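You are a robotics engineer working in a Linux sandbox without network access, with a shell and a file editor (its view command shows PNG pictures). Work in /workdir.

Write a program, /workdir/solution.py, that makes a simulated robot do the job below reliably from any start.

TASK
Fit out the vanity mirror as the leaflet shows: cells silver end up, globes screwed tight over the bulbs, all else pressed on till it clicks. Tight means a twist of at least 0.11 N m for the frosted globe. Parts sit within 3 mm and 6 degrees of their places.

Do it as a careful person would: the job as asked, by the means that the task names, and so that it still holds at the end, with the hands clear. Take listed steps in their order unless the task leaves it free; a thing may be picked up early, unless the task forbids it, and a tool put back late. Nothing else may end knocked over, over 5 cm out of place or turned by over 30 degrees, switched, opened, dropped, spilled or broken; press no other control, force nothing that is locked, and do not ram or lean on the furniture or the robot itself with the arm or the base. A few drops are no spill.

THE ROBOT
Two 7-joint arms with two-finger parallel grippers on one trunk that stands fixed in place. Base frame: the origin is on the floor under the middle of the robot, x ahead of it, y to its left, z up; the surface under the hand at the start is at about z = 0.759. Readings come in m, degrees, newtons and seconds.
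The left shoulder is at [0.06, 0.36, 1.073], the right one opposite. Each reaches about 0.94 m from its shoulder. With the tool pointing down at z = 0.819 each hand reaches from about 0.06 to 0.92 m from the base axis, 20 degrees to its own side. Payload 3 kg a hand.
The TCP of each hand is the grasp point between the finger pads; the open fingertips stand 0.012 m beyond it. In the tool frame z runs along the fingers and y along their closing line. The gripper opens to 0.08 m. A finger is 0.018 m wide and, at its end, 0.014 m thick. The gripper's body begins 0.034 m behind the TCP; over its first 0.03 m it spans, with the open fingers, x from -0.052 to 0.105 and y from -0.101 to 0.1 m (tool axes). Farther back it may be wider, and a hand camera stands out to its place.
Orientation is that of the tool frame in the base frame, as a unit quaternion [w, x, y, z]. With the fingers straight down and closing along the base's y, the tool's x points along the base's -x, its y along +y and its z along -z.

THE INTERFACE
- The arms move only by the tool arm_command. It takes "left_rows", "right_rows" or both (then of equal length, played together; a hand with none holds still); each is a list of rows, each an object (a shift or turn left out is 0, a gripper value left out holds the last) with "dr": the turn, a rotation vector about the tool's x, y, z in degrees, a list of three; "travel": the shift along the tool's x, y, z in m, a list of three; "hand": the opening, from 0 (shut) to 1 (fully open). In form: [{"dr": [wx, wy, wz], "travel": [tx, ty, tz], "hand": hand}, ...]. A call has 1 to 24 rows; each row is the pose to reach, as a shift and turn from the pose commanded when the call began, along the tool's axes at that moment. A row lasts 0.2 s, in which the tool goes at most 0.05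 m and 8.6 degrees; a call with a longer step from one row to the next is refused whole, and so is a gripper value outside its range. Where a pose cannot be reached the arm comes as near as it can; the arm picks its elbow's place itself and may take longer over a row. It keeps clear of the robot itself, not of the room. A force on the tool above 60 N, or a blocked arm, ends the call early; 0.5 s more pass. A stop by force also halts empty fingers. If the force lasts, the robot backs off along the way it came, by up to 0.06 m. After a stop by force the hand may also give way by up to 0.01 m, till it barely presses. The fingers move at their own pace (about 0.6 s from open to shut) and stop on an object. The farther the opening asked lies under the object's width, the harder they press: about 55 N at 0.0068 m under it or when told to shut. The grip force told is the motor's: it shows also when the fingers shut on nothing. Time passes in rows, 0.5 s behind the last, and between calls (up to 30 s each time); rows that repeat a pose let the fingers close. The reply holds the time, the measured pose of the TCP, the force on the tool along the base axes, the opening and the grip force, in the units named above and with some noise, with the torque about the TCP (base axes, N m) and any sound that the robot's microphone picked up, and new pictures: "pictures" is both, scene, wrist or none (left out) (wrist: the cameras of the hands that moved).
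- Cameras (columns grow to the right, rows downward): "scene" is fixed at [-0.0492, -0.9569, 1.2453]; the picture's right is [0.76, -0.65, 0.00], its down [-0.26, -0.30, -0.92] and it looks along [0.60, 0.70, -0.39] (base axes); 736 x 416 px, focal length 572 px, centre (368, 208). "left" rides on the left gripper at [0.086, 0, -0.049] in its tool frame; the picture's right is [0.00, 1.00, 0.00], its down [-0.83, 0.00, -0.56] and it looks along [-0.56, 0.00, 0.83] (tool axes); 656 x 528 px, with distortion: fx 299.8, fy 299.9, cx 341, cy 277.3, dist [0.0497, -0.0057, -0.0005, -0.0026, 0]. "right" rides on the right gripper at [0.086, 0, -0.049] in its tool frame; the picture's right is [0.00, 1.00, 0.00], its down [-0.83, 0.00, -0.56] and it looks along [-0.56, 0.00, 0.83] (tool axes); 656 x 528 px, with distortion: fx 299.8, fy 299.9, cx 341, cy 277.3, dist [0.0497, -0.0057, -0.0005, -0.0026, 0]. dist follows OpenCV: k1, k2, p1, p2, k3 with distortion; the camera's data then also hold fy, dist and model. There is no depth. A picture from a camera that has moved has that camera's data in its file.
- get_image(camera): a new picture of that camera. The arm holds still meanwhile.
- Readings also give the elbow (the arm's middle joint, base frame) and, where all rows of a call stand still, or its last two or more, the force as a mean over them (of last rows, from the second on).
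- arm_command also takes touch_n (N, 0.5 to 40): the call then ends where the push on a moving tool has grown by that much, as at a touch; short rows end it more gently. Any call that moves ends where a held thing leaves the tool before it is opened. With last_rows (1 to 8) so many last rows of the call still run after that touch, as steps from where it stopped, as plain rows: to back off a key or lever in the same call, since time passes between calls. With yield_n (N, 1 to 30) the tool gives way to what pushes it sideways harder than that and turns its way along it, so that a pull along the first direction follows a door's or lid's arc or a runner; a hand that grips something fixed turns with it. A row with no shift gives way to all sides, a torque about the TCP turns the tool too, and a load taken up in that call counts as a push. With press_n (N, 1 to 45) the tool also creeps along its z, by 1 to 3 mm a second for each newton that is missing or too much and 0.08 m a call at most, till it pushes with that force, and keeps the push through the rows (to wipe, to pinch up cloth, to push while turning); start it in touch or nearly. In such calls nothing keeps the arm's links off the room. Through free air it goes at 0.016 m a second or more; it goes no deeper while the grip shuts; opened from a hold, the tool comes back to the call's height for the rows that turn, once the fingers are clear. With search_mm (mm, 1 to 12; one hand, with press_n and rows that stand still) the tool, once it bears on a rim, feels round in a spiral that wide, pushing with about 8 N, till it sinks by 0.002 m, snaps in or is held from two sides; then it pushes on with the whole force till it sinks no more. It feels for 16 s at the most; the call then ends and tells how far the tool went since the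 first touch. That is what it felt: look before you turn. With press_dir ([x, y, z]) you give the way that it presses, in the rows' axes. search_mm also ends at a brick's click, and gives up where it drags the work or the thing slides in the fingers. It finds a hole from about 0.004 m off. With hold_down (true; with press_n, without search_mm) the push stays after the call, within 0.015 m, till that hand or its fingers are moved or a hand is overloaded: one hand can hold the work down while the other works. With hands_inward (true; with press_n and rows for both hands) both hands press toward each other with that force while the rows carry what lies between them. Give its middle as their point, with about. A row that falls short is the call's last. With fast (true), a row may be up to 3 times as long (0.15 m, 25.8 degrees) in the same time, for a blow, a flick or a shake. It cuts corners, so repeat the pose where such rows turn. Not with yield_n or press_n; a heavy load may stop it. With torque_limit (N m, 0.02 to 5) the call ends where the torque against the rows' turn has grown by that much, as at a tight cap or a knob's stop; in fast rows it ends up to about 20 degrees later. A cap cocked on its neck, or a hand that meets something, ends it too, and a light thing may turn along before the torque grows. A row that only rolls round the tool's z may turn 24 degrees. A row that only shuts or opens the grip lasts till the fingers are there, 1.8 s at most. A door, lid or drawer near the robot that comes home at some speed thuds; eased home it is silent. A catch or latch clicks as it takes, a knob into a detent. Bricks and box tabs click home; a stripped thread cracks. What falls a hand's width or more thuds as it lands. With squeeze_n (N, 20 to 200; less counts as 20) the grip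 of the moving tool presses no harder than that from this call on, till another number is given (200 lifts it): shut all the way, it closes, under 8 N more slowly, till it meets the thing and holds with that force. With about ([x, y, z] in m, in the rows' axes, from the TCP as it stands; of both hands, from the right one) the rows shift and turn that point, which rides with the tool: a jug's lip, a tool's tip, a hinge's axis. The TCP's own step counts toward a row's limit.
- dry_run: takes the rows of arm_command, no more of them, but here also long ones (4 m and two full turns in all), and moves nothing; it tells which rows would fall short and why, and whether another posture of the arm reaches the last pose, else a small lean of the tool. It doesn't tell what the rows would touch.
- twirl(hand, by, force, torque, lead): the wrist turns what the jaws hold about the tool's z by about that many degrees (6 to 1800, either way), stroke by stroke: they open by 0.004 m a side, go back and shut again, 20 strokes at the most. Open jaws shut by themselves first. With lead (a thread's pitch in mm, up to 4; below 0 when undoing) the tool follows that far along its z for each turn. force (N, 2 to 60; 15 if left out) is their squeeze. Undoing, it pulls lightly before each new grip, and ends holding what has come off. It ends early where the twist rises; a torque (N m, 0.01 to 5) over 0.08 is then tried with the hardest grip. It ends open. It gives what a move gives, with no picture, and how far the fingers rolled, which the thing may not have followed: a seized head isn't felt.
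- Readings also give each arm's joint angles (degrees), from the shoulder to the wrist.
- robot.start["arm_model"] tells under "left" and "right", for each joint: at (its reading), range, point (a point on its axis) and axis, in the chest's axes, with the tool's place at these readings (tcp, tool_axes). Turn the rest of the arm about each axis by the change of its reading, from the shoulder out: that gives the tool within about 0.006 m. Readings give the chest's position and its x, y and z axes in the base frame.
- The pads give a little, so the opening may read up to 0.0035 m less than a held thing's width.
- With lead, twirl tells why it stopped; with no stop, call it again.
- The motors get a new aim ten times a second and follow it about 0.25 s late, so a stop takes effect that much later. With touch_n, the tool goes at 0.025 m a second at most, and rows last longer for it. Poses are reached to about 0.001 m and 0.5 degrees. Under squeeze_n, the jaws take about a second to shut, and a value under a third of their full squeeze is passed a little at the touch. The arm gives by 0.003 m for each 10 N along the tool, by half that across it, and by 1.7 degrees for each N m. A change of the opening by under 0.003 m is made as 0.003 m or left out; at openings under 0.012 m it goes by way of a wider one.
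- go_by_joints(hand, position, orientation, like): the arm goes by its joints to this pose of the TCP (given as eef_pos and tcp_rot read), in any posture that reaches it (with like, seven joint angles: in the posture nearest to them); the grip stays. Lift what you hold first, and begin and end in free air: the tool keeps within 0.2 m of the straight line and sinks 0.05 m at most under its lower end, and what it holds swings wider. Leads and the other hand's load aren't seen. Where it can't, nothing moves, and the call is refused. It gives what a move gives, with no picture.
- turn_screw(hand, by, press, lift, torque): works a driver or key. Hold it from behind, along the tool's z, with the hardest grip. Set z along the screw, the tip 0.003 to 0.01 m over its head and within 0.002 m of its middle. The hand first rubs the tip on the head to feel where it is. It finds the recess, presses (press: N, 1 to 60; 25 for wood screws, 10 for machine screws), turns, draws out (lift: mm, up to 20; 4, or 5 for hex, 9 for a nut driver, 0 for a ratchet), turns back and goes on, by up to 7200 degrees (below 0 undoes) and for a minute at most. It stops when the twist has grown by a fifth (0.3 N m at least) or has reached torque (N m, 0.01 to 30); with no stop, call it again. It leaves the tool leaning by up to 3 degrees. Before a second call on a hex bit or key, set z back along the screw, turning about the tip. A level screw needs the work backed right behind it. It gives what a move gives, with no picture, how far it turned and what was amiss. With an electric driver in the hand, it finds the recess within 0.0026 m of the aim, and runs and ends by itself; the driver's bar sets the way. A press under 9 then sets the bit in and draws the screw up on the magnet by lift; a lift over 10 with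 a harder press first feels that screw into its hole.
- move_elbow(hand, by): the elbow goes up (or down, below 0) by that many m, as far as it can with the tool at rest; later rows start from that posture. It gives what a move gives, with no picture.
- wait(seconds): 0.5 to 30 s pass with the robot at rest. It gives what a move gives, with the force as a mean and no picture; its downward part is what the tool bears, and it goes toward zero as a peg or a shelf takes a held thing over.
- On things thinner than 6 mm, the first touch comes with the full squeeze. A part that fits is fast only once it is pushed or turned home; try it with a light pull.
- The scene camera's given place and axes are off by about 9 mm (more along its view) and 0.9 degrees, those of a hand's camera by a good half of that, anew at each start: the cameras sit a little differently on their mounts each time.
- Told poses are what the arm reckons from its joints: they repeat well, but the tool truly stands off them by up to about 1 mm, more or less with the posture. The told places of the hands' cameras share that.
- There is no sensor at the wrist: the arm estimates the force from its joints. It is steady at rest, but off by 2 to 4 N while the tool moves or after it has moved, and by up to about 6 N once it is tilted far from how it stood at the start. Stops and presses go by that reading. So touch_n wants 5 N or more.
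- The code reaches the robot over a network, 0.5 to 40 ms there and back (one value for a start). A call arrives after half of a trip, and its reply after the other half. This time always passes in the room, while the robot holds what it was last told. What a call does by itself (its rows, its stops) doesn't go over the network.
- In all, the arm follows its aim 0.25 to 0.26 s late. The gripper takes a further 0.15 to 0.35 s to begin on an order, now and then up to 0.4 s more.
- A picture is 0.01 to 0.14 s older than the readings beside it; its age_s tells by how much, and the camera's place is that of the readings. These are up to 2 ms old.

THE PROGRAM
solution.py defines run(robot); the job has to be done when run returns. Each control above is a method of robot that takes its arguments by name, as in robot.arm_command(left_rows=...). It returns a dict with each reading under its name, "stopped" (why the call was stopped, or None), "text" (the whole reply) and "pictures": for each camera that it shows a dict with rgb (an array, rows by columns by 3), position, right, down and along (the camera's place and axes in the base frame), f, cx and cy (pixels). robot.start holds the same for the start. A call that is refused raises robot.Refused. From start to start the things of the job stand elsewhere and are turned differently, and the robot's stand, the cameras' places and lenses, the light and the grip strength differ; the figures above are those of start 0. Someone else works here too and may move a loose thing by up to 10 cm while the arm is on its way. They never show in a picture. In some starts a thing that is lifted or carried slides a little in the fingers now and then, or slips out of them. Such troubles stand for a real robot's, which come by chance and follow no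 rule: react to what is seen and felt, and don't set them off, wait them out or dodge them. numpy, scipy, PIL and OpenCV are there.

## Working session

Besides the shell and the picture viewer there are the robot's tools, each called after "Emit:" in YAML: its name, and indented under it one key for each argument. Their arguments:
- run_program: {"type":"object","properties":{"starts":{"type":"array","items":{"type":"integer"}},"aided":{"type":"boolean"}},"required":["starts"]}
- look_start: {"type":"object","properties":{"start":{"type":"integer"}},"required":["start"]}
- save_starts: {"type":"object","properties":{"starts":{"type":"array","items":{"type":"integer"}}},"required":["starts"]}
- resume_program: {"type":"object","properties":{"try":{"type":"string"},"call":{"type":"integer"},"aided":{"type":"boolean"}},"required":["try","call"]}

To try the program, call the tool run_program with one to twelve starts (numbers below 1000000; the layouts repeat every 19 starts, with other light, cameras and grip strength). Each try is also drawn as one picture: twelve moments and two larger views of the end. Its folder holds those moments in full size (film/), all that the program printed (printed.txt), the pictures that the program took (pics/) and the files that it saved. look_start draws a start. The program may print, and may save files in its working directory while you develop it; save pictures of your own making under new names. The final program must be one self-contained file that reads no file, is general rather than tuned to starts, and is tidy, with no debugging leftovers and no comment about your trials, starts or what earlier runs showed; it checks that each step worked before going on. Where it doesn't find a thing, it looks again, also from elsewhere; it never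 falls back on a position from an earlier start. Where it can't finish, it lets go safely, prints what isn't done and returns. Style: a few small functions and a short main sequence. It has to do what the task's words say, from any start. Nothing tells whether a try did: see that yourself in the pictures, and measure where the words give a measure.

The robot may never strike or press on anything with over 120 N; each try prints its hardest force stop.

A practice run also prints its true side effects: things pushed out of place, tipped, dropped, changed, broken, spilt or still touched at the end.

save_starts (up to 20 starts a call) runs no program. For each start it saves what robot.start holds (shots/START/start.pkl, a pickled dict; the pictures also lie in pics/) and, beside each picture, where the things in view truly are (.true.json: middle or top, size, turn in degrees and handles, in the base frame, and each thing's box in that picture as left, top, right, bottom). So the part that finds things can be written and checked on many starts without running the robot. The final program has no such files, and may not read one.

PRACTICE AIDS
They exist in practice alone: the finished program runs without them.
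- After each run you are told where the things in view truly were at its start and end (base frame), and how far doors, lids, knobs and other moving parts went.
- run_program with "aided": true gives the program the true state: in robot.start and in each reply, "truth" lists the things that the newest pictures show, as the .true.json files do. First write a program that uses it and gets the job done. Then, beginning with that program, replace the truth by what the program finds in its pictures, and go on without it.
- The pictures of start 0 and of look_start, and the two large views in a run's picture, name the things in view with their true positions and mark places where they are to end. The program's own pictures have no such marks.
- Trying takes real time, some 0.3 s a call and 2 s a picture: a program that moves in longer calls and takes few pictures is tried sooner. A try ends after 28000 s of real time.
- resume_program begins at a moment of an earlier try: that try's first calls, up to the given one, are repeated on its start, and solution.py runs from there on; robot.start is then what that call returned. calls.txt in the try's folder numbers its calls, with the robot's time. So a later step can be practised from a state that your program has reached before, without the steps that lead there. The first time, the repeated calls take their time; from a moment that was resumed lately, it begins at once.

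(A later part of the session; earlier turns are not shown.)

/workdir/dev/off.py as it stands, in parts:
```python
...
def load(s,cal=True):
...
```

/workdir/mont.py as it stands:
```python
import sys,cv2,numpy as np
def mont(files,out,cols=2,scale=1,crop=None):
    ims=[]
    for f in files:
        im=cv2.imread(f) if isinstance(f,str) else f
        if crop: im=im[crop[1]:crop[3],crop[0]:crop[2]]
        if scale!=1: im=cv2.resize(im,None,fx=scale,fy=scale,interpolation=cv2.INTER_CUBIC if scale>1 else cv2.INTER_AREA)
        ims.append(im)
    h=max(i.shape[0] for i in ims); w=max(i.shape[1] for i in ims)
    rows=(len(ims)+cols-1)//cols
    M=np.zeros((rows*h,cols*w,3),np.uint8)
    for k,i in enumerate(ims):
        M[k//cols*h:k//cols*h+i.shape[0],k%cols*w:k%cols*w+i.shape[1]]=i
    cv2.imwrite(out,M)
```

```bash
cd /workdir; cat src/30_frame.py src/40_parts.py; cat dev/off.py; cat dev/g0.py
```

```text
# ---------------------------------------------------------------- the frame
# Its origin is amid the six sockets, level with their tops; y runs from the cell holder to the far end.

SOCKETS = [(x, y) for x in (69, -69) for y in (78, 0, -78)]
CELL_HOLES = [(11.5, -173.6), (-11.5, -173.6)]
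HOLDER, STUD, SHAFT = (0, -173.6), (0, 39), (0, -120)
FRAME_HEIGHT = 33 * MM


def frame_outline(covered=()):
    """The frame's sharp edges, without the sockets that carry something."""
    lines = [rectangle(-89, 89, -98, 104, -11, 5), rectangle(-79.8, 79.8, -192.1, -155.1, 0.8, 4)]
    for x, y in SOCKETS:
        if (x, y) not in covered:
            lines += [circle([x, y, 0], 10), circle([x, y, -1.5], 4.3, 16)]
        lines.append(circle([x, y, -10.3], 14.7))
    return np.vstack(lines)


def fit_frame(view, outline, pose, slack, reaches):
    return fit(lambda trial: [(view, moved(outline, trial), True)], pose, slack, reaches)


def find_frame(view, guess, span, turn):
    """The frame's pose in a picture of a camera that need not be calibrated."""
    outline = frame_outline()
    pose = match(view, outline, guess, span, np.arange(-turn, turn + 1, 2.0), np.arange(-20, 21, 10) * MM)
    pose = match(view, outline, pose, 10 * MM, np.arange(-2, 2.1, 1.0), np.arange(-8, 9, 4) * MM)
    return fit_frame(view, outline, np.r_[pose, 0, 0], [0.005, 0.005, 0.01, 2, 1, 1], (5, 4, 3, 2, 2))


def finger_outline(view):
    """The edges of the open finger pads that the hand's own camera sees."""
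    lines = []
    for side in (-1, 1):
        pad = side * view.opening / 2 / MM
        lines += [segment([8.7, pad + side * 9.4, -4], [8.7, pad + side * 9.4, 7], 0.5),
                  segment([8.7, pad + side * 1.5, 9.3], [8.7, pad + side * 8, 9.3], 0.3),
                  segment([-8.7, pad + side, -6], [-8.7, pad + side * 5, -6], 0.3)]
    lines = np.vstack(lines)
    return np.hstack([view.tcp + lines[:, :3] @ view.axes.T, lines[:, 3:] @ view.axes.T])


def calibrate(views, guess):
    """Finds a camera's true place from pictures of the frame and the fingers; returns the frame's pose."""
    camera, outline = views[0].camera, frame_outline()
    found = [(view, *find_frame(view, guess, 35 * MM, 2)) for view in views]
    found = [(view, view.project(placed(pose, outline[:, :3]))) for view, pose, share in found if share > 0.4]
    if len(found) < 3:
        raise Trouble('the frame does not show well enough to calibrate a camera')
    shown = [view.shows(pixels) for view, pixels in found]
    fingers = [(view, finger_outline(view), True) for view, _ in found if view.opening > 0.03]

    def misses(numbers):
        camera.offset = numbers[4:]
        return np.concatenate([(view.project(placed(numbers[:4], outline[:, :3])) - pixels)[inside].ravel()
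                               for (view, pixels), inside in zip(found, shown)])

    def model(numbers):
        camera.offset = numbers[4:10]
        return fingers + [(view, moved(outline, numbers[:4] + [*arm_error, 0]), inside)
                          for (view, _), arm_error, inside in zip(found, numbers[10:].reshape(-1, 3), shown)]

    slack = np.r_[0.01, 0.01, 0.01, 1.0, [0.006] * 3, [0.01] * 3]
    rough = least_squares(misses, np.r_[guess, camera.offset], x_scale=slack, loss='soft_l1').x
    errors = np.ones(3 * len(found))
    numbers, share = fit(model, np.r_[rough, 0 * errors], np.r_[slack, 0.25 * MM * errors], (7, 5, 4, 3, 2, 2), True)
    camera.offset = numbers[4:10]
    if DEBUG: print('   fingers', fit(lambda n: fingers, [0], [1], (2,), True)[1], numbers[10:] * 1000)
    return numbers[:4], share


# ---------------------------------------------------------------- the parts

@dataclass(frozen=True)
class Kind:
    """The shape of a part, measured up its axis from its foot."""
    name: str
    count: int
    height: float
    radius: float
    tubes: tuple = ()   # radius, from, to
    rims: tuple = ()    # radius, where, and which way its flat face looks (0: it has none)
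    spots: tuple = ()   # where on the axis which colour shows
    ball: float = 0.0   # where the centre of a ball lies
    length: float = 0.0  # the long side of a box


CELL = Kind('cell', 2, 50, 7, tubes=((7, 1, 48),), rims=((7, 0, -1), (7, 35, 0), (6.8, 49, 1), (2.6, 49.6, 1)),
            spots=((49, 'pale'),))
COVER = Kind('cover', 1, 24, 15, spots=((24, 'copper'),), length=53)
MIRROR = Kind('magnifying mirror', 1, 16, 24, tubes=((24, 1, 14),), rims=((24, 0, -1), (23.6, 15, 1), (21.5, 16, 1)))
KNOB = Kind('knob', 1, 16, 12, tubes=((12, 1, 14),), rims=((12, 0, -1), (11.8, 14.5, 1)), spots=((16, 'copper'),))
BULB = Kind('bulb', 6, 31, 6.5, tubes=((4, 0.5, 8.5), (6.5, 9.5, 21), (6, 22, 26)),
            rims=((3.9, 0.4, -1), (6.5, 9.2, -1), (6.3, 21.1, 0), (3.8, 30.7, 1)), spots=((26.5, 'yellow'),))
GLOBE = Kind('globe', 6, 39, 18.9, tubes=((13.5, 1, 6),), rims=((13.5, 0.4, -1),), spots=((21, 'pale'),), ball=20.8)
KINDS = [CELL, COVER, MIRROR, KNOB, BULB, GLOBE]


@dataclass(eq=False)
class Part:
    """A loose part: the middle of its axis, and its own axes, of which z runs from foot to top."""
    kind: Kind
    centre: np.ndarray
    axes: np.ndarray
    merit: float = 0.0

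    def at(self, along):
        return self.centre + self.axes[:, 2] * (along - self.kind.height / 2) * MM

    @property
    def upright(self):
        return self.axes[2, 2] > 0.96


def box_lines(kind, eye):
    half = np.array([kind.length / 2, kind.radius, kind.height / 2])
    for axis, signs in itertools.product(range(3), itertools.product((-1, 1), repeat=2)):
        others, along = [i for i in range(3) if i != axis], np.eye(3)[axis]
        points = np.linspace(-0.85, 0.85, round(half[axis] / 2))[:, None] * along * half
        points[:, others] = signs * half[others]
        yield points + [0, 0, half[2]], along, ((eye - [0, 0, half[2]])[..., others] * signs > half[others]).any(-1)


def round_lines(kind, eye):
    bearing, distance = np.arctan2(eye[..., 1], eye[..., 0]), np.hypot(eye[..., 0], eye[..., 1]) + 1e-6

    def outward(angle):
        return np.stack([np.cos(angle), np.sin(angle), 0 * angle], -1)

    for (radius, low, high), side in itertools.product(kind.tubes, (-1, 1)):
        out = outward(bearing + side * np.arccos(np.minimum(radius / distance, 1)))
        count = max(3, round((high - low) / 2.5))
        steep = distance > 0.3 * np.abs(eye[..., 2] - high)
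        yield radius * out + np.linspace(low, high, count)[:, None] * UP, UP, steep
    for radius, level, face in kind.rims:
        out = outward(np.linspace(0, 2 * np.pi, round(10 + 1.5 * radius), endpoint=False))
        facing = (out * eye).sum(-1) > radius + 0.1 * np.abs(eye[..., 2] - level)
        yield radius * out + level * UP, np.cross(UP, out), facing | (face * (eye[..., 2] - level) > 0)


def ball_lines(kind, eye):
    """The ball's limb, and those lines of its neck that the ball does not hide."""
    sight = eye - kind.ball * UP
    way, sine = unit(sight), kind.radius / np.linalg.norm(sight, axis=-1, keepdims=True)
    across = unit(np.cross(way, [0.01, 0.02, 1.0]))
    angle = np.linspace(0, 2 * np.pi, 40, endpoint=False)[:, None]
    out = across * np.cos(angle) + np.cross(way, across) * np.sin(angle)
    limb = kind.radius * (way * sine + out * np.sqrt(1 - sine ** 2))
    yield limb + kind.ball * UP, np.cross(way, out), limb[..., 2] > -0.65 * kind.radius
    for points, along, visible in round_lines(kind, eye):
        ray = unit(eye - points)
        beside = np.linalg.norm(np.cross(kind.ball * UP - points, ray), axis=-1) > kind.radius + 0.5
        yield points, along, visible & (beside | (((kind.ball * UP - points) * ray).sum(-1) < 0))


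def silhouette(kind, centres, axes, eye):
    """The outline of a part, or of many, as seen from a place, and which of its points show."""
    middle = kind.height / 2 * UP
    own_eye = ((eye - centres)[..., None, :] @ axes) / MM + middle
    lines, visible = [], []
    for points, along, shows in (ball_lines if kind.ball else box_lines if kind.length else round_lines)(kind, own_eye):
        shape = own_eye.shape[:-2] + points.shape[-2:]
        lines.append(np.stack([np.broadcast_to((points - middle) * MM, shape), np.broadcast_to(along, shape)], -2))
        visible.append(np.broadcast_to(shows, shape[:-1]))
    lines = np.concatenate(lines, -3)
    lines = (lines.reshape(lines.shape[:-3] + (-1, 3)) @ np.swapaxes(axes, -1, -2)).reshape(lines.shape[:-2] + (6,))
    lines[..., :3] += centres[..., None, :]
    return lines, np.concatenate(visible, -1)


def refine(part, views, slack, reaches, basis=np.eye(3), between_fingers=False):
    """Fits a part to pictures; slack bounds its shift (mm) and turn along the axes of basis."""
    def changed(numbers):
        turn = Rotation.from_rotvec(basis @ numbers[3:], degrees=True).as_matrix()
        return part.centre + basis @ numbers[:3] * MM, turn @ part.axes

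    def model(numbers):
        return [(view, *silhouette(part.kind, *changed(numbers), view.eye)) for view in views]

    numbers, merit = fit(model, np.zeros(6), slack, reaches, between_fingers)
    return Part(part.kind, *changed(numbers), merit)


DEBUG=True
import glob,pickle,sys,time,os
sys.path.insert(0,'/workdir')
exec(''.join(open(f).read() for f in sorted(glob.glob('/workdir/src/*.py'))))
from mont import mont
np.set_printoptions(precision=2,suppress=True,linewidth=200)
SETS={int(f.split('start')[1].split('/')[0]):f for f in sorted(glob.glob('/workdir/runs/01[1-4]_start*/shots.pkl'))}
def load(s,cal=True):
    sh=pickle.load(open(SETS[s],'rb')); cams={'left':Camera(),'right':Camera()}
    vs=[View(cams[p['side']],p,p['p'],p['R'],p['w']) for p in sh]
    for v in vs: v.tag,v.side,v.truth=v.picture['tag'],v.picture['side'],v.picture['truth'] or []
    fr=None
    if cal:
        c=pickle.load(open('/workdir/dev/cal/%d.pkl'%s,'rb')); fr=c['frame']
        for k in cams: cams[k].offset=c[k]
    return vs,cams,fr
def truth(vs):
    T={}
    for v in vs:
        for t in v.truth:
            k=[k for k in T if k[0]==t['name'] and np.linalg.norm(np.array(k[1])-t['centre'])<0.006]
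            if not k: T[(t['name'],tuple(t['centre']))]=t
    return list(T.values())
def draw(view,pts,scale=2,im=None,col=(0,255,0)):
    if im is None: im=cv2.resize(view.picture['rgb'][...,::-1],None,fx=scale,fy=scale,interpolation=cv2.INTER_CUBIC)
    for u in (view.project(pts[:,:3])+.5)*scale-.5:
        if np.isfinite(u).all() and abs(u).max()<1e4: cv2.circle(im,(int(round(u[0])),int(round(u[1]))),1,col,-1)
    return im
def crop(view,pt,half,size=240,pts=None):
    u=view.project(np.array(pt)); h=half/np.linalg.norm(pt-view.eye)*330; k=size/2/h
    M=np.array([[k,0,size/2-k*u[0]],[0,k,size/2-k*u[1]]]); im=cv2.warpAffine(view.picture['rgb'][...,::-1],M,(size,size),flags=cv2.INTER_CUBIC)
    if pts is not None:
        for q in view.project(pts[:,:3])*k+M[:,2]:
            if np.isfinite(q).all(): cv2.circle(im,(int(round(q[0])),int(round(q[1]))),1,(255,0,255),-1)
    return im
import numpy as np, cv2, pickle
from scipy.spatial.transform import Rotation
MM=0.001
def turn(axis, degrees):
    return Rotation.from_rotvec(np.radians(degrees) * np.eye(3)['xyz'.index(axis)]).as_matrix()
def attitude(yaw, tilt=0.0, roll=0.0):
    return turn('z', yaw) @ np.diag([-1.0, 1.0, -1.0]) @ turn('y', tilt) @ turn('x', roll)
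ST={}; SH=[]
class Arm:
    def __init__(s, robot, side): s.robot,s.side=robot,side; s.angles=np.zeros(3)
    @property
    def p(s): return np.array(ST[s.side+'_eef_pos'])
    @property
    def R(s): return Rotation.from_quat(np.roll(ST[s.side+'_tcp_rot'],-1)).as_matrix()
    def send(s, rows, **kw):
        r=s.robot.arm_command(**{s.side+'_rows':rows},**kw); ST.update(r)
        ex=[l for l in r['text'].split('\n') if not l.startswith(('left','right','chest','t:'))]
    def go(s,p,angles,hand=None):
        p0,a0=s.p,s.angles; a1=np.array([*angles,0,0][:3],float)
        n=int(max(1,np.ceil(np.linalg.norm(p-p0)/0.045),np.ceil(np.abs(a1-a0).sum()/8)))
        path=[(p0+(p-p0)*k/n,attitude(*(a0+(a1-a0)*k/n))) for k in range(1,n+1)]; path+=path[-1:]
        for i in range(0,len(path),20):
            q,R=s.p,s.R
            rows=[{'travel':((x-q)@R).tolist(),'dr':Rotation.from_matrix(R.T@A).as_rotvec(degrees=True).tolist()} for x,A in path[i:i+20]]
            if hand is not None: rows[0]['hand']=hand/0.08
            s.send(rows)
        s.angles=a1
        e=np.linalg.norm(s.p-p)
        if e>0.002: print('short',s.side,p,angles,e)
    def look(s,tag):
        r=s.robot.get_image(camera=s.side); pic=dict(r['pictures'][s.side])
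        pic.update(p=s.p,R=s.R,w=ST[s.side+'_grip_width'],tag=tag,side=s.side,truth=r.get('truth'),q=ST[s.side+'_joint angles']); SH.append(pic)
        for t in r.get('truth') or []: ST['all'][(t['name'],tuple(np.round(t['centre'],2)))]=t
    def aim(s,pt,dist,angles,tag,hand=None,up=0):
        R=attitude(*angles); p=pt-R@(np.array([0.086,0,-0.049])+np.array([-0.5624,0,0.8269])*dist)
        s.go(p,angles,hand); s.look(tag)
def run(robot):
    ST.update(robot.start); ST['all']={}
    L,R=Arm(robot,'left'),Arm(robot,'right')
    fr=[t for t in robot.start['truth'] if 'frame' in t['name']][0]; y=fr['yaw']+90; Z=turn('z',y)
    O=np.array([*fr['centre'][:2],fr['foot_top_z'][0]])+Z@[0,0.041,0]
    W=lambda *a:O+Z@np.array(a)*MM
    R.go(np.r_[R.p[:2],1.12],[0]); R.go(np.array([0.4,-0.3,1.12]),[0])
    L.go(np.array([0.52,0.2,1.05]),[0,20]); L.look('over')
    L.aim(W(0,-30,33),0.26,[y,25],'cal')
    L.aim(W(0,-30,33),0.22,[y-75,10],'cal',0.04)
    L.aim(W(0,-30,33),0.20,[y,-5],'cal',0.0)
    L.aim(W(0,-30,33),0.22,[y+70,10],'cal',0.0)
    L.aim(W(0,-60,33),0.24,[y,20,20],'cal',0.08)
    L.aim(W(30,230,0),0.28,[y,25],'tray')
    L.aim(W(30,370,0),0.28,[y,25],'tray')
    L.aim(W(10,300,0),0.28,[y,5],'tray')
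    for name in ('cell','cover','bulb','globe'):
        c=[t for t in ST['all'].values() if name in t['name'] and t['centre'][1]>O[1] and np.hypot(t['centre'][0]-0.06,t['centre'][1]-0.36)<0.77]
        if c:
            p=np.array(c[0]['centre']); L.go(np.r_[p[:2],O[2]+0.09],[y]); L.look('near '+name); L.go(np.r_[p[:2],O[2]+0.09],[y-60]); L.look('near '+name)
    L.go(np.array([0.4,0.5,1.05]),[0])
    R.go(np.r_[W(-40,-330,0)[:2],1.12],[y,25]); R.look('high')
    R.go(np.r_[W(-40,-200,0)[:2],1.12],[y+20,20]); R.look('high')
    R.aim(W(0,-90,33),0.25,[y+80,5],'cal',0.04)
    R.aim(W(0,-110,33),0.23,[y+130,10],'cal',0.0)
    R.aim(W(0,-110,33),0.22,[y+30,5,0],'cal',0.0)
    R.aim(W(0,-130,33),0.25,[y+60,25],'cal',0.08)
    R.aim(W(30,-230,0),0.28,[y,25],'tray')
    R.aim(W(30,-330,0),0.28,[y,25],'tray')
    R.aim(W(10,-290,0),0.28,[y,5],'tray')
    for name in ('knob','magni','bulb','globe'):
        c=[t for t in ST['all'].values() if name in t['name'] and -0.33<((np.array(t['centre'])-O)@Z)[1]<0 and np.hypot(t['centre'][0]-0.06,t['centre'][1]+0.36)<0.77]
        if c:
            p=np.array(c[0]['centre']); R.go(np.r_[p[:2],O[2]+0.11],[y]); R.look('near '+name)
    pickle.dump(SH,open('shots.pkl','wb'))
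```

```bash
cd /workdir; cat dev/t7.py dev/t9.py dev/t1.py dev/base1.py dev/kin.py; cat mont.py
```

```text
from off import *
NAMES={'cell':CELL,'cover':COVER,'magni':MIRROR,'knob':KNOB,'bulb':BULB,'globe':GLOBE}
def tpart(t):
    k=[k for n,k in NAMES.items() if n in t['name']][0]
    return Part(k,np.array(t['centre']),turned(t['yaw']+(90 if k is COVER else 0),90 if t['tilt']>45 else 0))
def inview(v,p): 
    o,vis=silhouette(p.kind,p.centre,p.axes,v.eye); return v.shows(v.project(o[:,:3])).mean()>0.95
if __name__=='__main__':
  ims=[]
  for name,k in NAMES.items():
    n=0; OFF=[];VIS=[];E=[]
    for s in SETS:
        vs,cams,fr=load(s)
        for t in truth(vs):
            if name not in t['name']: continue
            p=tpart(t); side='left' if local(fr,p.centre)[1]>0 else 'right'
            V=[v for v in vs if v.side==side and inview(v,p) and np.linalg.norm(v.eye-p.centre)<0.3]
            if len(V)<3: continue
            q=refine(p,V,[2,2,2,0,0,5 if (k is COVER or not p.upright) else 0],(4,3,2,2)); E.append([*(q.centre-p.centre)*1000,q.merit])
            v=min(V,key=lambda v:np.linalg.norm(v.eye-p.centre))
            if n<7 and np.linalg.norm(v.eye-p.centre)<0.17 and np.random.rand()<(0.3 if k.count>2 else 1):
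                o,vis=silhouette(k,q.centre,q.axes,v.eye); ims.append(crop(v,q.centre,0.034 if name!='bulb' else 0.022,220,o[vis])); n+=1
    ims+=[ims[-1]*0]*(7-n); E=np.array(E); print(name,len(E),E.mean(0),E.std(0),E[:,3].min())
  mont(ims,'../v/a.png',7)
from t7 import *
from collections import defaultdict
D=defaultdict(list)
for s in SETS:
    vs,cams,fr=load(s)
    for side in cams:
        W=[]
        for v in vs:
            if v.side==side and v.tag=='cal':
                u=v.project(placed(fr,lattice(np.linspace(-80,80,17),[-145,-105],[-10]).reshape(-1,3)*MM)); W.append(np.median(pick_pixels(v.rgb,u)[v.shows(u)],0))
        cams[side].white=np.nanmedian(W,0)
        if s in(20,24,19): print(s,side,np.array(W).round().tolist())
        D['white'].append(cams[side].white/255)
    def col(p,side):
        V=sorted([v for v in vs if v.side==side and v.tag in('tray',) and v.shows(v.project(p))],key=lambda v:np.linalg.norm((v.eye-p)[:2]))
        return np.median([pick_pixels(v.rgb,v.project(p+np.random.randn(9,3)*[.001,.001,0])).mean(0)/v.camera.white for v in V],0) if V else None
    for t in truth(vs):
        if 'frame' in t['name']: continue
        p=tpart(t); side='left' if local(fr,p.centre)[1]>0 else 'right'
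        if p.kind is BULB:
            c=[col(Part(BULB,p.centre,turned(t['yaw']+k,90)).at(26.5),side) for k in (0,90,180,270)]; c=[x for x in c if x is not None]
            if c: D['yellow'].append(min(c,key=lambda c:c[2]/c[1]))
        c=col(p.at({'cell':49,'bulb':15,'globe':21}.get(p.kind.name,p.kind.height)),side)
        if c is not None: D[p.kind.name].append(c)
    for side,pt in (('left',[-115,200]),('right',[-120,-200]),('left',[0,440])): D['table'].append(col(placed(fr,np.r_[pt,-33]*MM),side))
    for side,pt in (('left',[-38,305]),('right',[-20,-400])): D['tray'].append(col(placed(fr,np.r_[pt,-28]*MM),side))
for k,c in D.items():
    c=np.array(c); f=np.c_[c.mean(1),c[:,0]/c[:,1],c[:,2]/c[:,1]]; print('%-18s'%k,len(c),'L',np.percentile(f[:,0],[0,5,50,95,100]),'r/g',np.percentile(f[:,1],[0,5,50,95,100]),'b/g',np.percentile(f[:,2],[0,5,50,95,100]))
from off import *
for s in SETS:
    vs,cams,_=load(s,False); t0=time.time()
    pose,share=find_frame(vs[0],np.array([0.6,0.2,0.793,0.]),0.18,24)
    t1=time.time()
    fl,sl=calibrate([v for v in vs if v.tag=='cal' and v.side=='left'],pose[:4])
    fr,sr=calibrate([v for v in vs if v.tag=='cal' and v.side=='right'],fl)
    t=[t for t in truth(vs) if 'frame' in t['name']][0]; tr=np.r_[placed(np.r_[t['centre'][:2],t['foot_top_z'][0],t['yaw']+90],[0,.041,.033]),t['yaw']+90]
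    k=np.array([1e3,1e3,1e3,1])
    print(s,'%.2f %.2f %.2f'%(share,sl,sr),'L-true',(fl-tr)*k,'R-L',(fr-fl)*k,'oL',cams['left'].offset*1e3,'oR',cams['right'].offset*1e3,'%.1f %.1f'%(t1-t0,time.time()-t1))
    pickle.dump({'frame':fl,'frameR':fr,**{k:c.offset for k,c in cams.items()}},open('/workdir/dev/cal/%d.pkl'%s,'wb'))
from scipy.optimize import least_squares
def campose(pic, m):
    A = np.stack([pic['right'], pic['down'], pic['along']], 1)
    u,_,vt=np.linalg.svd(A); A=u@vt
    return pic['position'] + A @ m[:3], A @ Rot.from_rotvec(m[3:6]).as_matrix()
def proj(pic, m, X):
    c, A = campose(pic, m); Y = (X - c) @ A
    x, y = Y[...,0]/Y[...,2], Y[...,1]/Y[...,2]; k1,k2,p1,p2,k3 = pic['dist']; r2 = x*x+y*y
    g = 1+k1*r2+k2*r2*r2
    return np.stack([pic['cx']+pic['f']*(x*g+2*p1*x*y+p2*(r2+2*x*x)), pic['cy']+pic['fy']*(y*g+p1*(r2+2*y*y)+2*p2*x*y)], -1)
def ray(pic, m, uv):
    c, A = campose(pic, m)
    K=np.array([[pic['f'],0,pic['cx']],[0,pic['fy'],pic['cy']],[0,0,1]])
    n=cv2.undistortPoints(np.array(uv,float).reshape(-1,1,2),K,pic['dist']).reshape(-1,2)
    return c, np.c_[n,np.ones(len(n))]@A.T
def onz(pic,m,uv,z):
    c,d=ray(pic,m,uv); return c+d*((z-c[2])/d[:,2:3])
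def circle(c,r,n=32):
    a=np.arange(n)*2*np.pi/n; e=np.stack([np.cos(a),np.sin(a),0*a],1)
    return np.array(c)+r*e, np.stack([-np.sin(a),np.cos(a),0*a],1)
def line(a,b,n=10):
    a,b=np.array(a,float),np.array(b,float); t=((np.arange(n)+.5)/n)[:,None]
    return a+(b-a)*t, np.tile((b-a)/np.linalg.norm(b-a),(n,1))
def edges(pic,m,P,T,rad):
    if 'img' not in pic: pic['img']=cv2.GaussianBlur(pic['rgb'].astype(np.float32),(0,0),0.6)
    uv=proj(pic,m,P); t=proj(pic,m,P+1e-4*T)-uv; t/=np.linalg.norm(t,axis=1,keepdims=True); n=np.stack([t[:,1],-t[:,0]],1)
    s=np.arange(-rad-1,rad+1.01,0.25); xy=(uv[:,None]+n[:,None]*s[None,:,None]).astype(np.float32)
    v=cv2.remap(pic['img'],xy[...,0],xy[...,1],cv2.INTER_CUBIC)
    g=np.linalg.norm(v[:,4:]-v[:,:-4],axis=2); s=s[2:-2]
    k=np.argmax(g*np.exp(-0.5*(s/rad)**2),1); i=np.arange(len(k)); 
    for _ in range(4):
        k=np.clip(k,1,len(s)-2); k=k+np.argmax(np.stack([g[i,k-1],g[i,k],g[i,k+1]],1),1)-1
    ok=(k>0)&(k<len(s)-1); k=np.clip(k,1,len(s)-2)
    a,b,c=g[i,k-1],g[i,k],g[i,k+1]; d=s[k]+0.25*np.clip(0.5*(a-c)/(a-2*b+c-1e-9),-1,1)
    ok&=(b>10)&(uv[:,0]>8)&(uv[:,0]<648)&(uv[:,1]>8)&(uv[:,1]<385)
    return uv+n*d[:,None],n,ok

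M={'left':np.array([-0.4152,-3.5011,10.5112,2.2255,11.8559,6.9631])/1000,'right':np.array([-3.7484,1.2236,4.9323,1.581,3.6143,0.9709])/1000}
def fmodel():
    parts=[]
    for i in (-1,1):
        for j in (-1,0,1):
            c=np.array([i*69,j*78,0.]); parts+=[circle(c,10),circle(c+[0,0,-1.5],4.3,16),circle(c+[0,0,-10.3],14.7)]
        parts+=[line([i*89,-98,-11],[i*89,104,-11],20),line([i*79.8,-192.1,0.8],[i*79.8,-155.1,0.8])]
    for y in (-98,104): parts+=[line([-89,y,-11],[89,y,-11],20)]
    for y in (-192.1,-155.1): parts+=[line([-80,y,0.8],[80,y,0.8],20)]
    return np.vstack([p[0] for p in parts])/1000,np.vstack([p[1] for p in parts])
FX=np.array([0.57967,0.18102,0.79217,0.0555])
def track(pic):
    P0,T0=fmodel(); m=M[pic['side']]; x=FX.copy()
    def mod(x): R=rot('z',np.degrees(x[3])); return P0@R.T+x[:3],T0@R.T
    for rad in (8,5,3,2):
        q,n,ok=edges(pic,m,*mod(x),rad)
        x=least_squares(lambda x:((proj(pic,m,mod(x)[0][ok])-q[ok])*n[ok]).sum(1),x,loss='cauchy',f_scale=rad/5,x_scale=1e-3).x
    del pic['img']; FX[:]=x; print('frame',x*1000)
def W(x,y,z): return FX[:3]+rot('z',np.degrees(FX[3]))@np.array([x,y,z])/1000
def extra(r): return [l for l in r['text'].split('\n') if not l.startswith(('left','right','chest','t:'))]
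def fine(a,p,R=None):
    a.go(p,R); a.cmd([{}]); a.go(p,R)
def show(a,t=''): print(t,'z %.1f'%((a.p[2]-FX[2])*1000),'xy',(a.p-FX[:3])@rot('z',np.degrees(FX[3]))[:,:2]*1000,'F',a.F,'T',a.r[a.side+'_wrist_torque'],'w',a.w,a.r[a.side+'_finger_force'],'t',a.r['t'],extra(a.r))
def descend(a,dist,step=0.002,lim=30):
    F0=a.F
    for k in range(int(dist/step)):
        a.cmd([{'travel':[0,0,step]}]*2); show(a)
        if (a.F-F0)[2]>lim or a.r['stopped'] or 'heard' in a.r['text']: break
def pick(a,p,R,w,sq=200):
    a.go(np.array([p[0],p[1],0.88]),R,hand=w/0.08); fine(a,np.array(p)+[0,0,0.03],R); a.go(p,R,step=0.02)
    a.grip(0,squeeze_n=sq); show(a,'gripped'); a.go(np.array([p[0],p[1],0.88]),R); a.look('held')
def tr(a,name): print([(t['centre'],t['yaw'],t['tilt']) for t in a.r['truth'] if name in t['name']])

def press(a, top=55, step=0.001):
    F0=a.F.copy()
    for k in range(40):
        d=a.F-F0; side=np.array([d[0],d[1],0])*0.00012
        t=a.R.T@(side+[0,0,-step]); a.cmd([{'travel':t.tolist()}]); show(a,'p')
        if 'heard' in a.r['text'] or a.r['stopped'] or (a.F-F0)[2]>top: break
def track2(pic):
    P0,T0=fmodel(); m=M[pic['side']]; g=cv2.GaussianBlur(pic['rgb'].astype(np.float32),(0,0),1.2)
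    gx,gy=cv2.Sobel(g,-1,1,0)/8,cv2.Sobel(g,-1,0,1)/8; best=[]
    for dx in np.arange(-12,13,1.5):
      for dy in np.arange(-12,13,1.5):
        for da in np.arange(-3,3.1,1):
            x=FX+[dx/1000,dy/1000,0,np.radians(da)]; R=rot('z',np.degrees(x[3])); P=P0@R.T+x[:3]
            uv=proj(pic,m,P); t=proj(pic,m,P+1e-4*T0@R.T)-uv; t/=np.linalg.norm(t,axis=1,keepdims=True); u=np.round(uv).astype(int); ok=(u[:,0]>0)&(u[:,0]<656)&(u[:,1]>0)&(u[:,1]<385); u=u[ok]; t=t[ok]
            best.append((np.minimum(np.linalg.norm(gx[u[:,1],u[:,0]]*t[:,1:]-gy[u[:,1],u[:,0]]*t[:,:1],axis=1),20).mean(),list(x)))
    FX[:]=max(best)[1]; track(pic)
import numpy as np, pickle
from scipy.spatial.transform import Rotation as Rot
from scipy.optimize import least_squares
S=pickle.load(open('/workdir/shots/0/start.pkl','rb'))
def fk(side,q,pts=False):
    m=S['arm_model'][side]; R=np.eye(3); t=np.array(S['chest position']); P=[]
    for a,p,q0,qi in zip(m['axis'],m['point'],m['at'],q):
        P.append(R@p+t)
        Q=Rot.from_rotvec(np.array(a)*np.radians(qi-q0)).as_matrix(); t=t+R@(p-Q@p); R=R@Q
    if pts: return np.array(P)
    return R@m['tcp']+t, R@np.array(m['tool_axes']).T
def ik(side,p,R,q0=None,w=1e-3):
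    m=S['arm_model'][side]; rg=np.array(m['range']); q0=np.array(m['at'] if q0 is None else q0); mid=rg.mean(1)
    def res(q):
        a,B=fk(side,q); return np.r_[(a-p)*100,Rot.from_matrix(R.T@B).as_rotvec()*20,w*(q-mid)/(rg[:,1]-rg[:,0])*30]
    s=least_squares(res,np.clip(q0,rg[:,0]+1,rg[:,1]-1),bounds=(rg[:,0],rg[:,1]),max_nfev=60)
    return s.x, np.linalg.norm(s.fun[:6])
import sys,cv2,numpy as np
def mont(files,out,cols=2,scale=1,crop=None):
    ims=[]
    for f in files:
        im=cv2.imread(f) if isinstance(f,str) else f
        if crop: im=im[crop[1]:crop[3],crop[0]:crop[2]]
        if scale!=1: im=cv2.resize(im,None,fx=scale,fy=scale,interpolation=cv2.INTER_CUBIC if scale>1 else cv2.INTER_AREA)
        ims.append(im)
    h=max(i.shape[0] for i in ims); w=max(i.shape[1] for i in ims)
    rows=(len(ims)+cols-1)//cols
    M=np.zeros((rows*h,cols*w,3),np.uint8)
    for k,i in enumerate(ims):
        M[k//cols*h:k//cols*h+i.shape[0],k%cols*w:k%cols*w+i.shape[1]]=i
    cv2.imwrite(out,M)
```

View /workdir/start0/pics/000_scene.png

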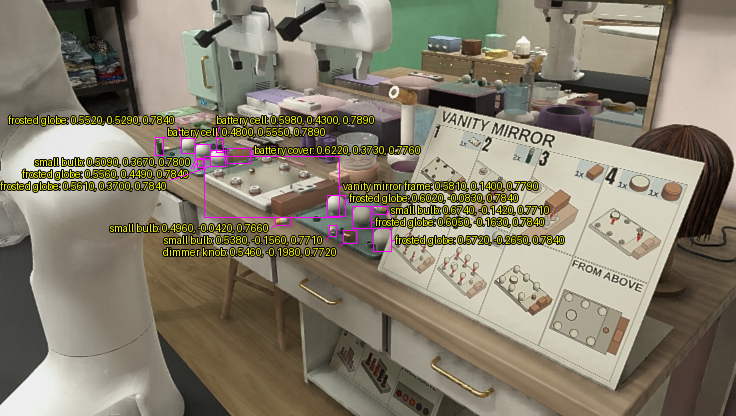

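```bash
cd /workdir/dev; sed -i "s/if 'frame' in t\['name'\]: continue/if not any(n in t['name'] for n in NAMES): continue/" t9.py; python3 t9.py 2>&1 | tail -20
cat > u1.py <<'E'
from off import *
ims=[]
for s in (20,22):
    vs,cams,fr=load(s)
    ims+=[v.picture['rgb'][...,::-1] for v in vs if v.tag=='tray']
mont(ims,'../v/a.png',3,0.8)
E
python3 u1.py
```

```text
20 left [[251.0, 226.0, 201.0], [248.0, 224.0, 199.0], [227.0, 201.0, 179.0], [249.0, 223.0, 199.0], [247.0, 222.0, 196.0]]
20 right [[210.0, 203.0, 190.0], [202.0, 195.0, 184.0], [177.0, 170.0, 159.0], [178.0, 172.0, 160.0]]
24 left [[165.0, 155.0, 146.0], [178.0, 167.0, 158.0], [165.0, 154.0, 145.0], [167.0, 155.0, 147.0], [185.0, 173.0, 163.0]]
24 right [[177.0, 159.0, 148.0], [170.0, 152.0, 142.0], [174.0, 155.0, 145.0], [190.0, 170.0, 159.0]]
19 left [[196.0, 186.0, 183.0], [211.0, 200.0, 198.0], [202.0, 191.0, 189.0], [198.0, 188.0, 185.0], [218.0, 207.0, 203.0]]
19 right [[198.0, 193.0, 180.0], [197.0, 193.0, 181.0], [197.0, 193.0, 181.0], [192.0, 187.0, 174.0]]
white              24 L [0.61 0.63 0.77 0.87 0.89] r/g [0.95 0.97 1.03 1.12 1.15] b/g [0.86 0.86 0.93 1.   1.  ]
cell               20 L [0.53 0.56 0.61 0.72 1.13] r/g [0.97 0.97 1.   1.03 1.03] b/g [0.94 0.95 0.98 0.99 1.05]
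yellow             72 L [0.35 0.46 0.7  0.89 0.97] r/g [0.83 0.96 1.11 1.17 1.2 ] b/g [0.26 0.3  0.41 0.92 1.02]
bulb               71 L [0.62 0.69 0.95 1.17 1.28] r/g [0.92 0.97 0.99 1.03 1.15] b/g [0.34 0.89 1.   1.02 1.03]
globe              72 L [0.76 0.91 1.1  1.25 1.28] r/g [0.9  0.95 0.98 1.   1.01] b/g [0.95 0.97 1.   1.04 1.12]
cover              12 L [0.41 0.43 0.49 0.54 0.55] r/g [1.32 1.33 1.38 1.46 1.5 ] b/g [0.74 0.74 0.78 0.84 0.85]
knob               8 L [0.41 0.46 0.61 0.72 0.74] r/g [1.29 1.29 1.33 1.41 1.41] b/g [0.73 0.73 0.81 0.86 0.86]
table              36 L [0.35 0.56 0.73 0.86 0.86] r/g [0.82 1.01 1.09 1.11 1.13] b/g [0.8  0.8  0.87 0.95 0.99]
tray               24 L [0.39 0.48 0.7  0.83 0.89] r/g [0.81 0.81 0.84 0.86 0.87] b/g [0.98 0.98 1.   1.03 1.04]
magnifying mirror  5 L [0.58 0.59 0.66 0.79 0.82] r/g [1.02 1.02 1.08 1.14 1.14] b/g [0.73 0.74 0.83 0.92 0.94]
```

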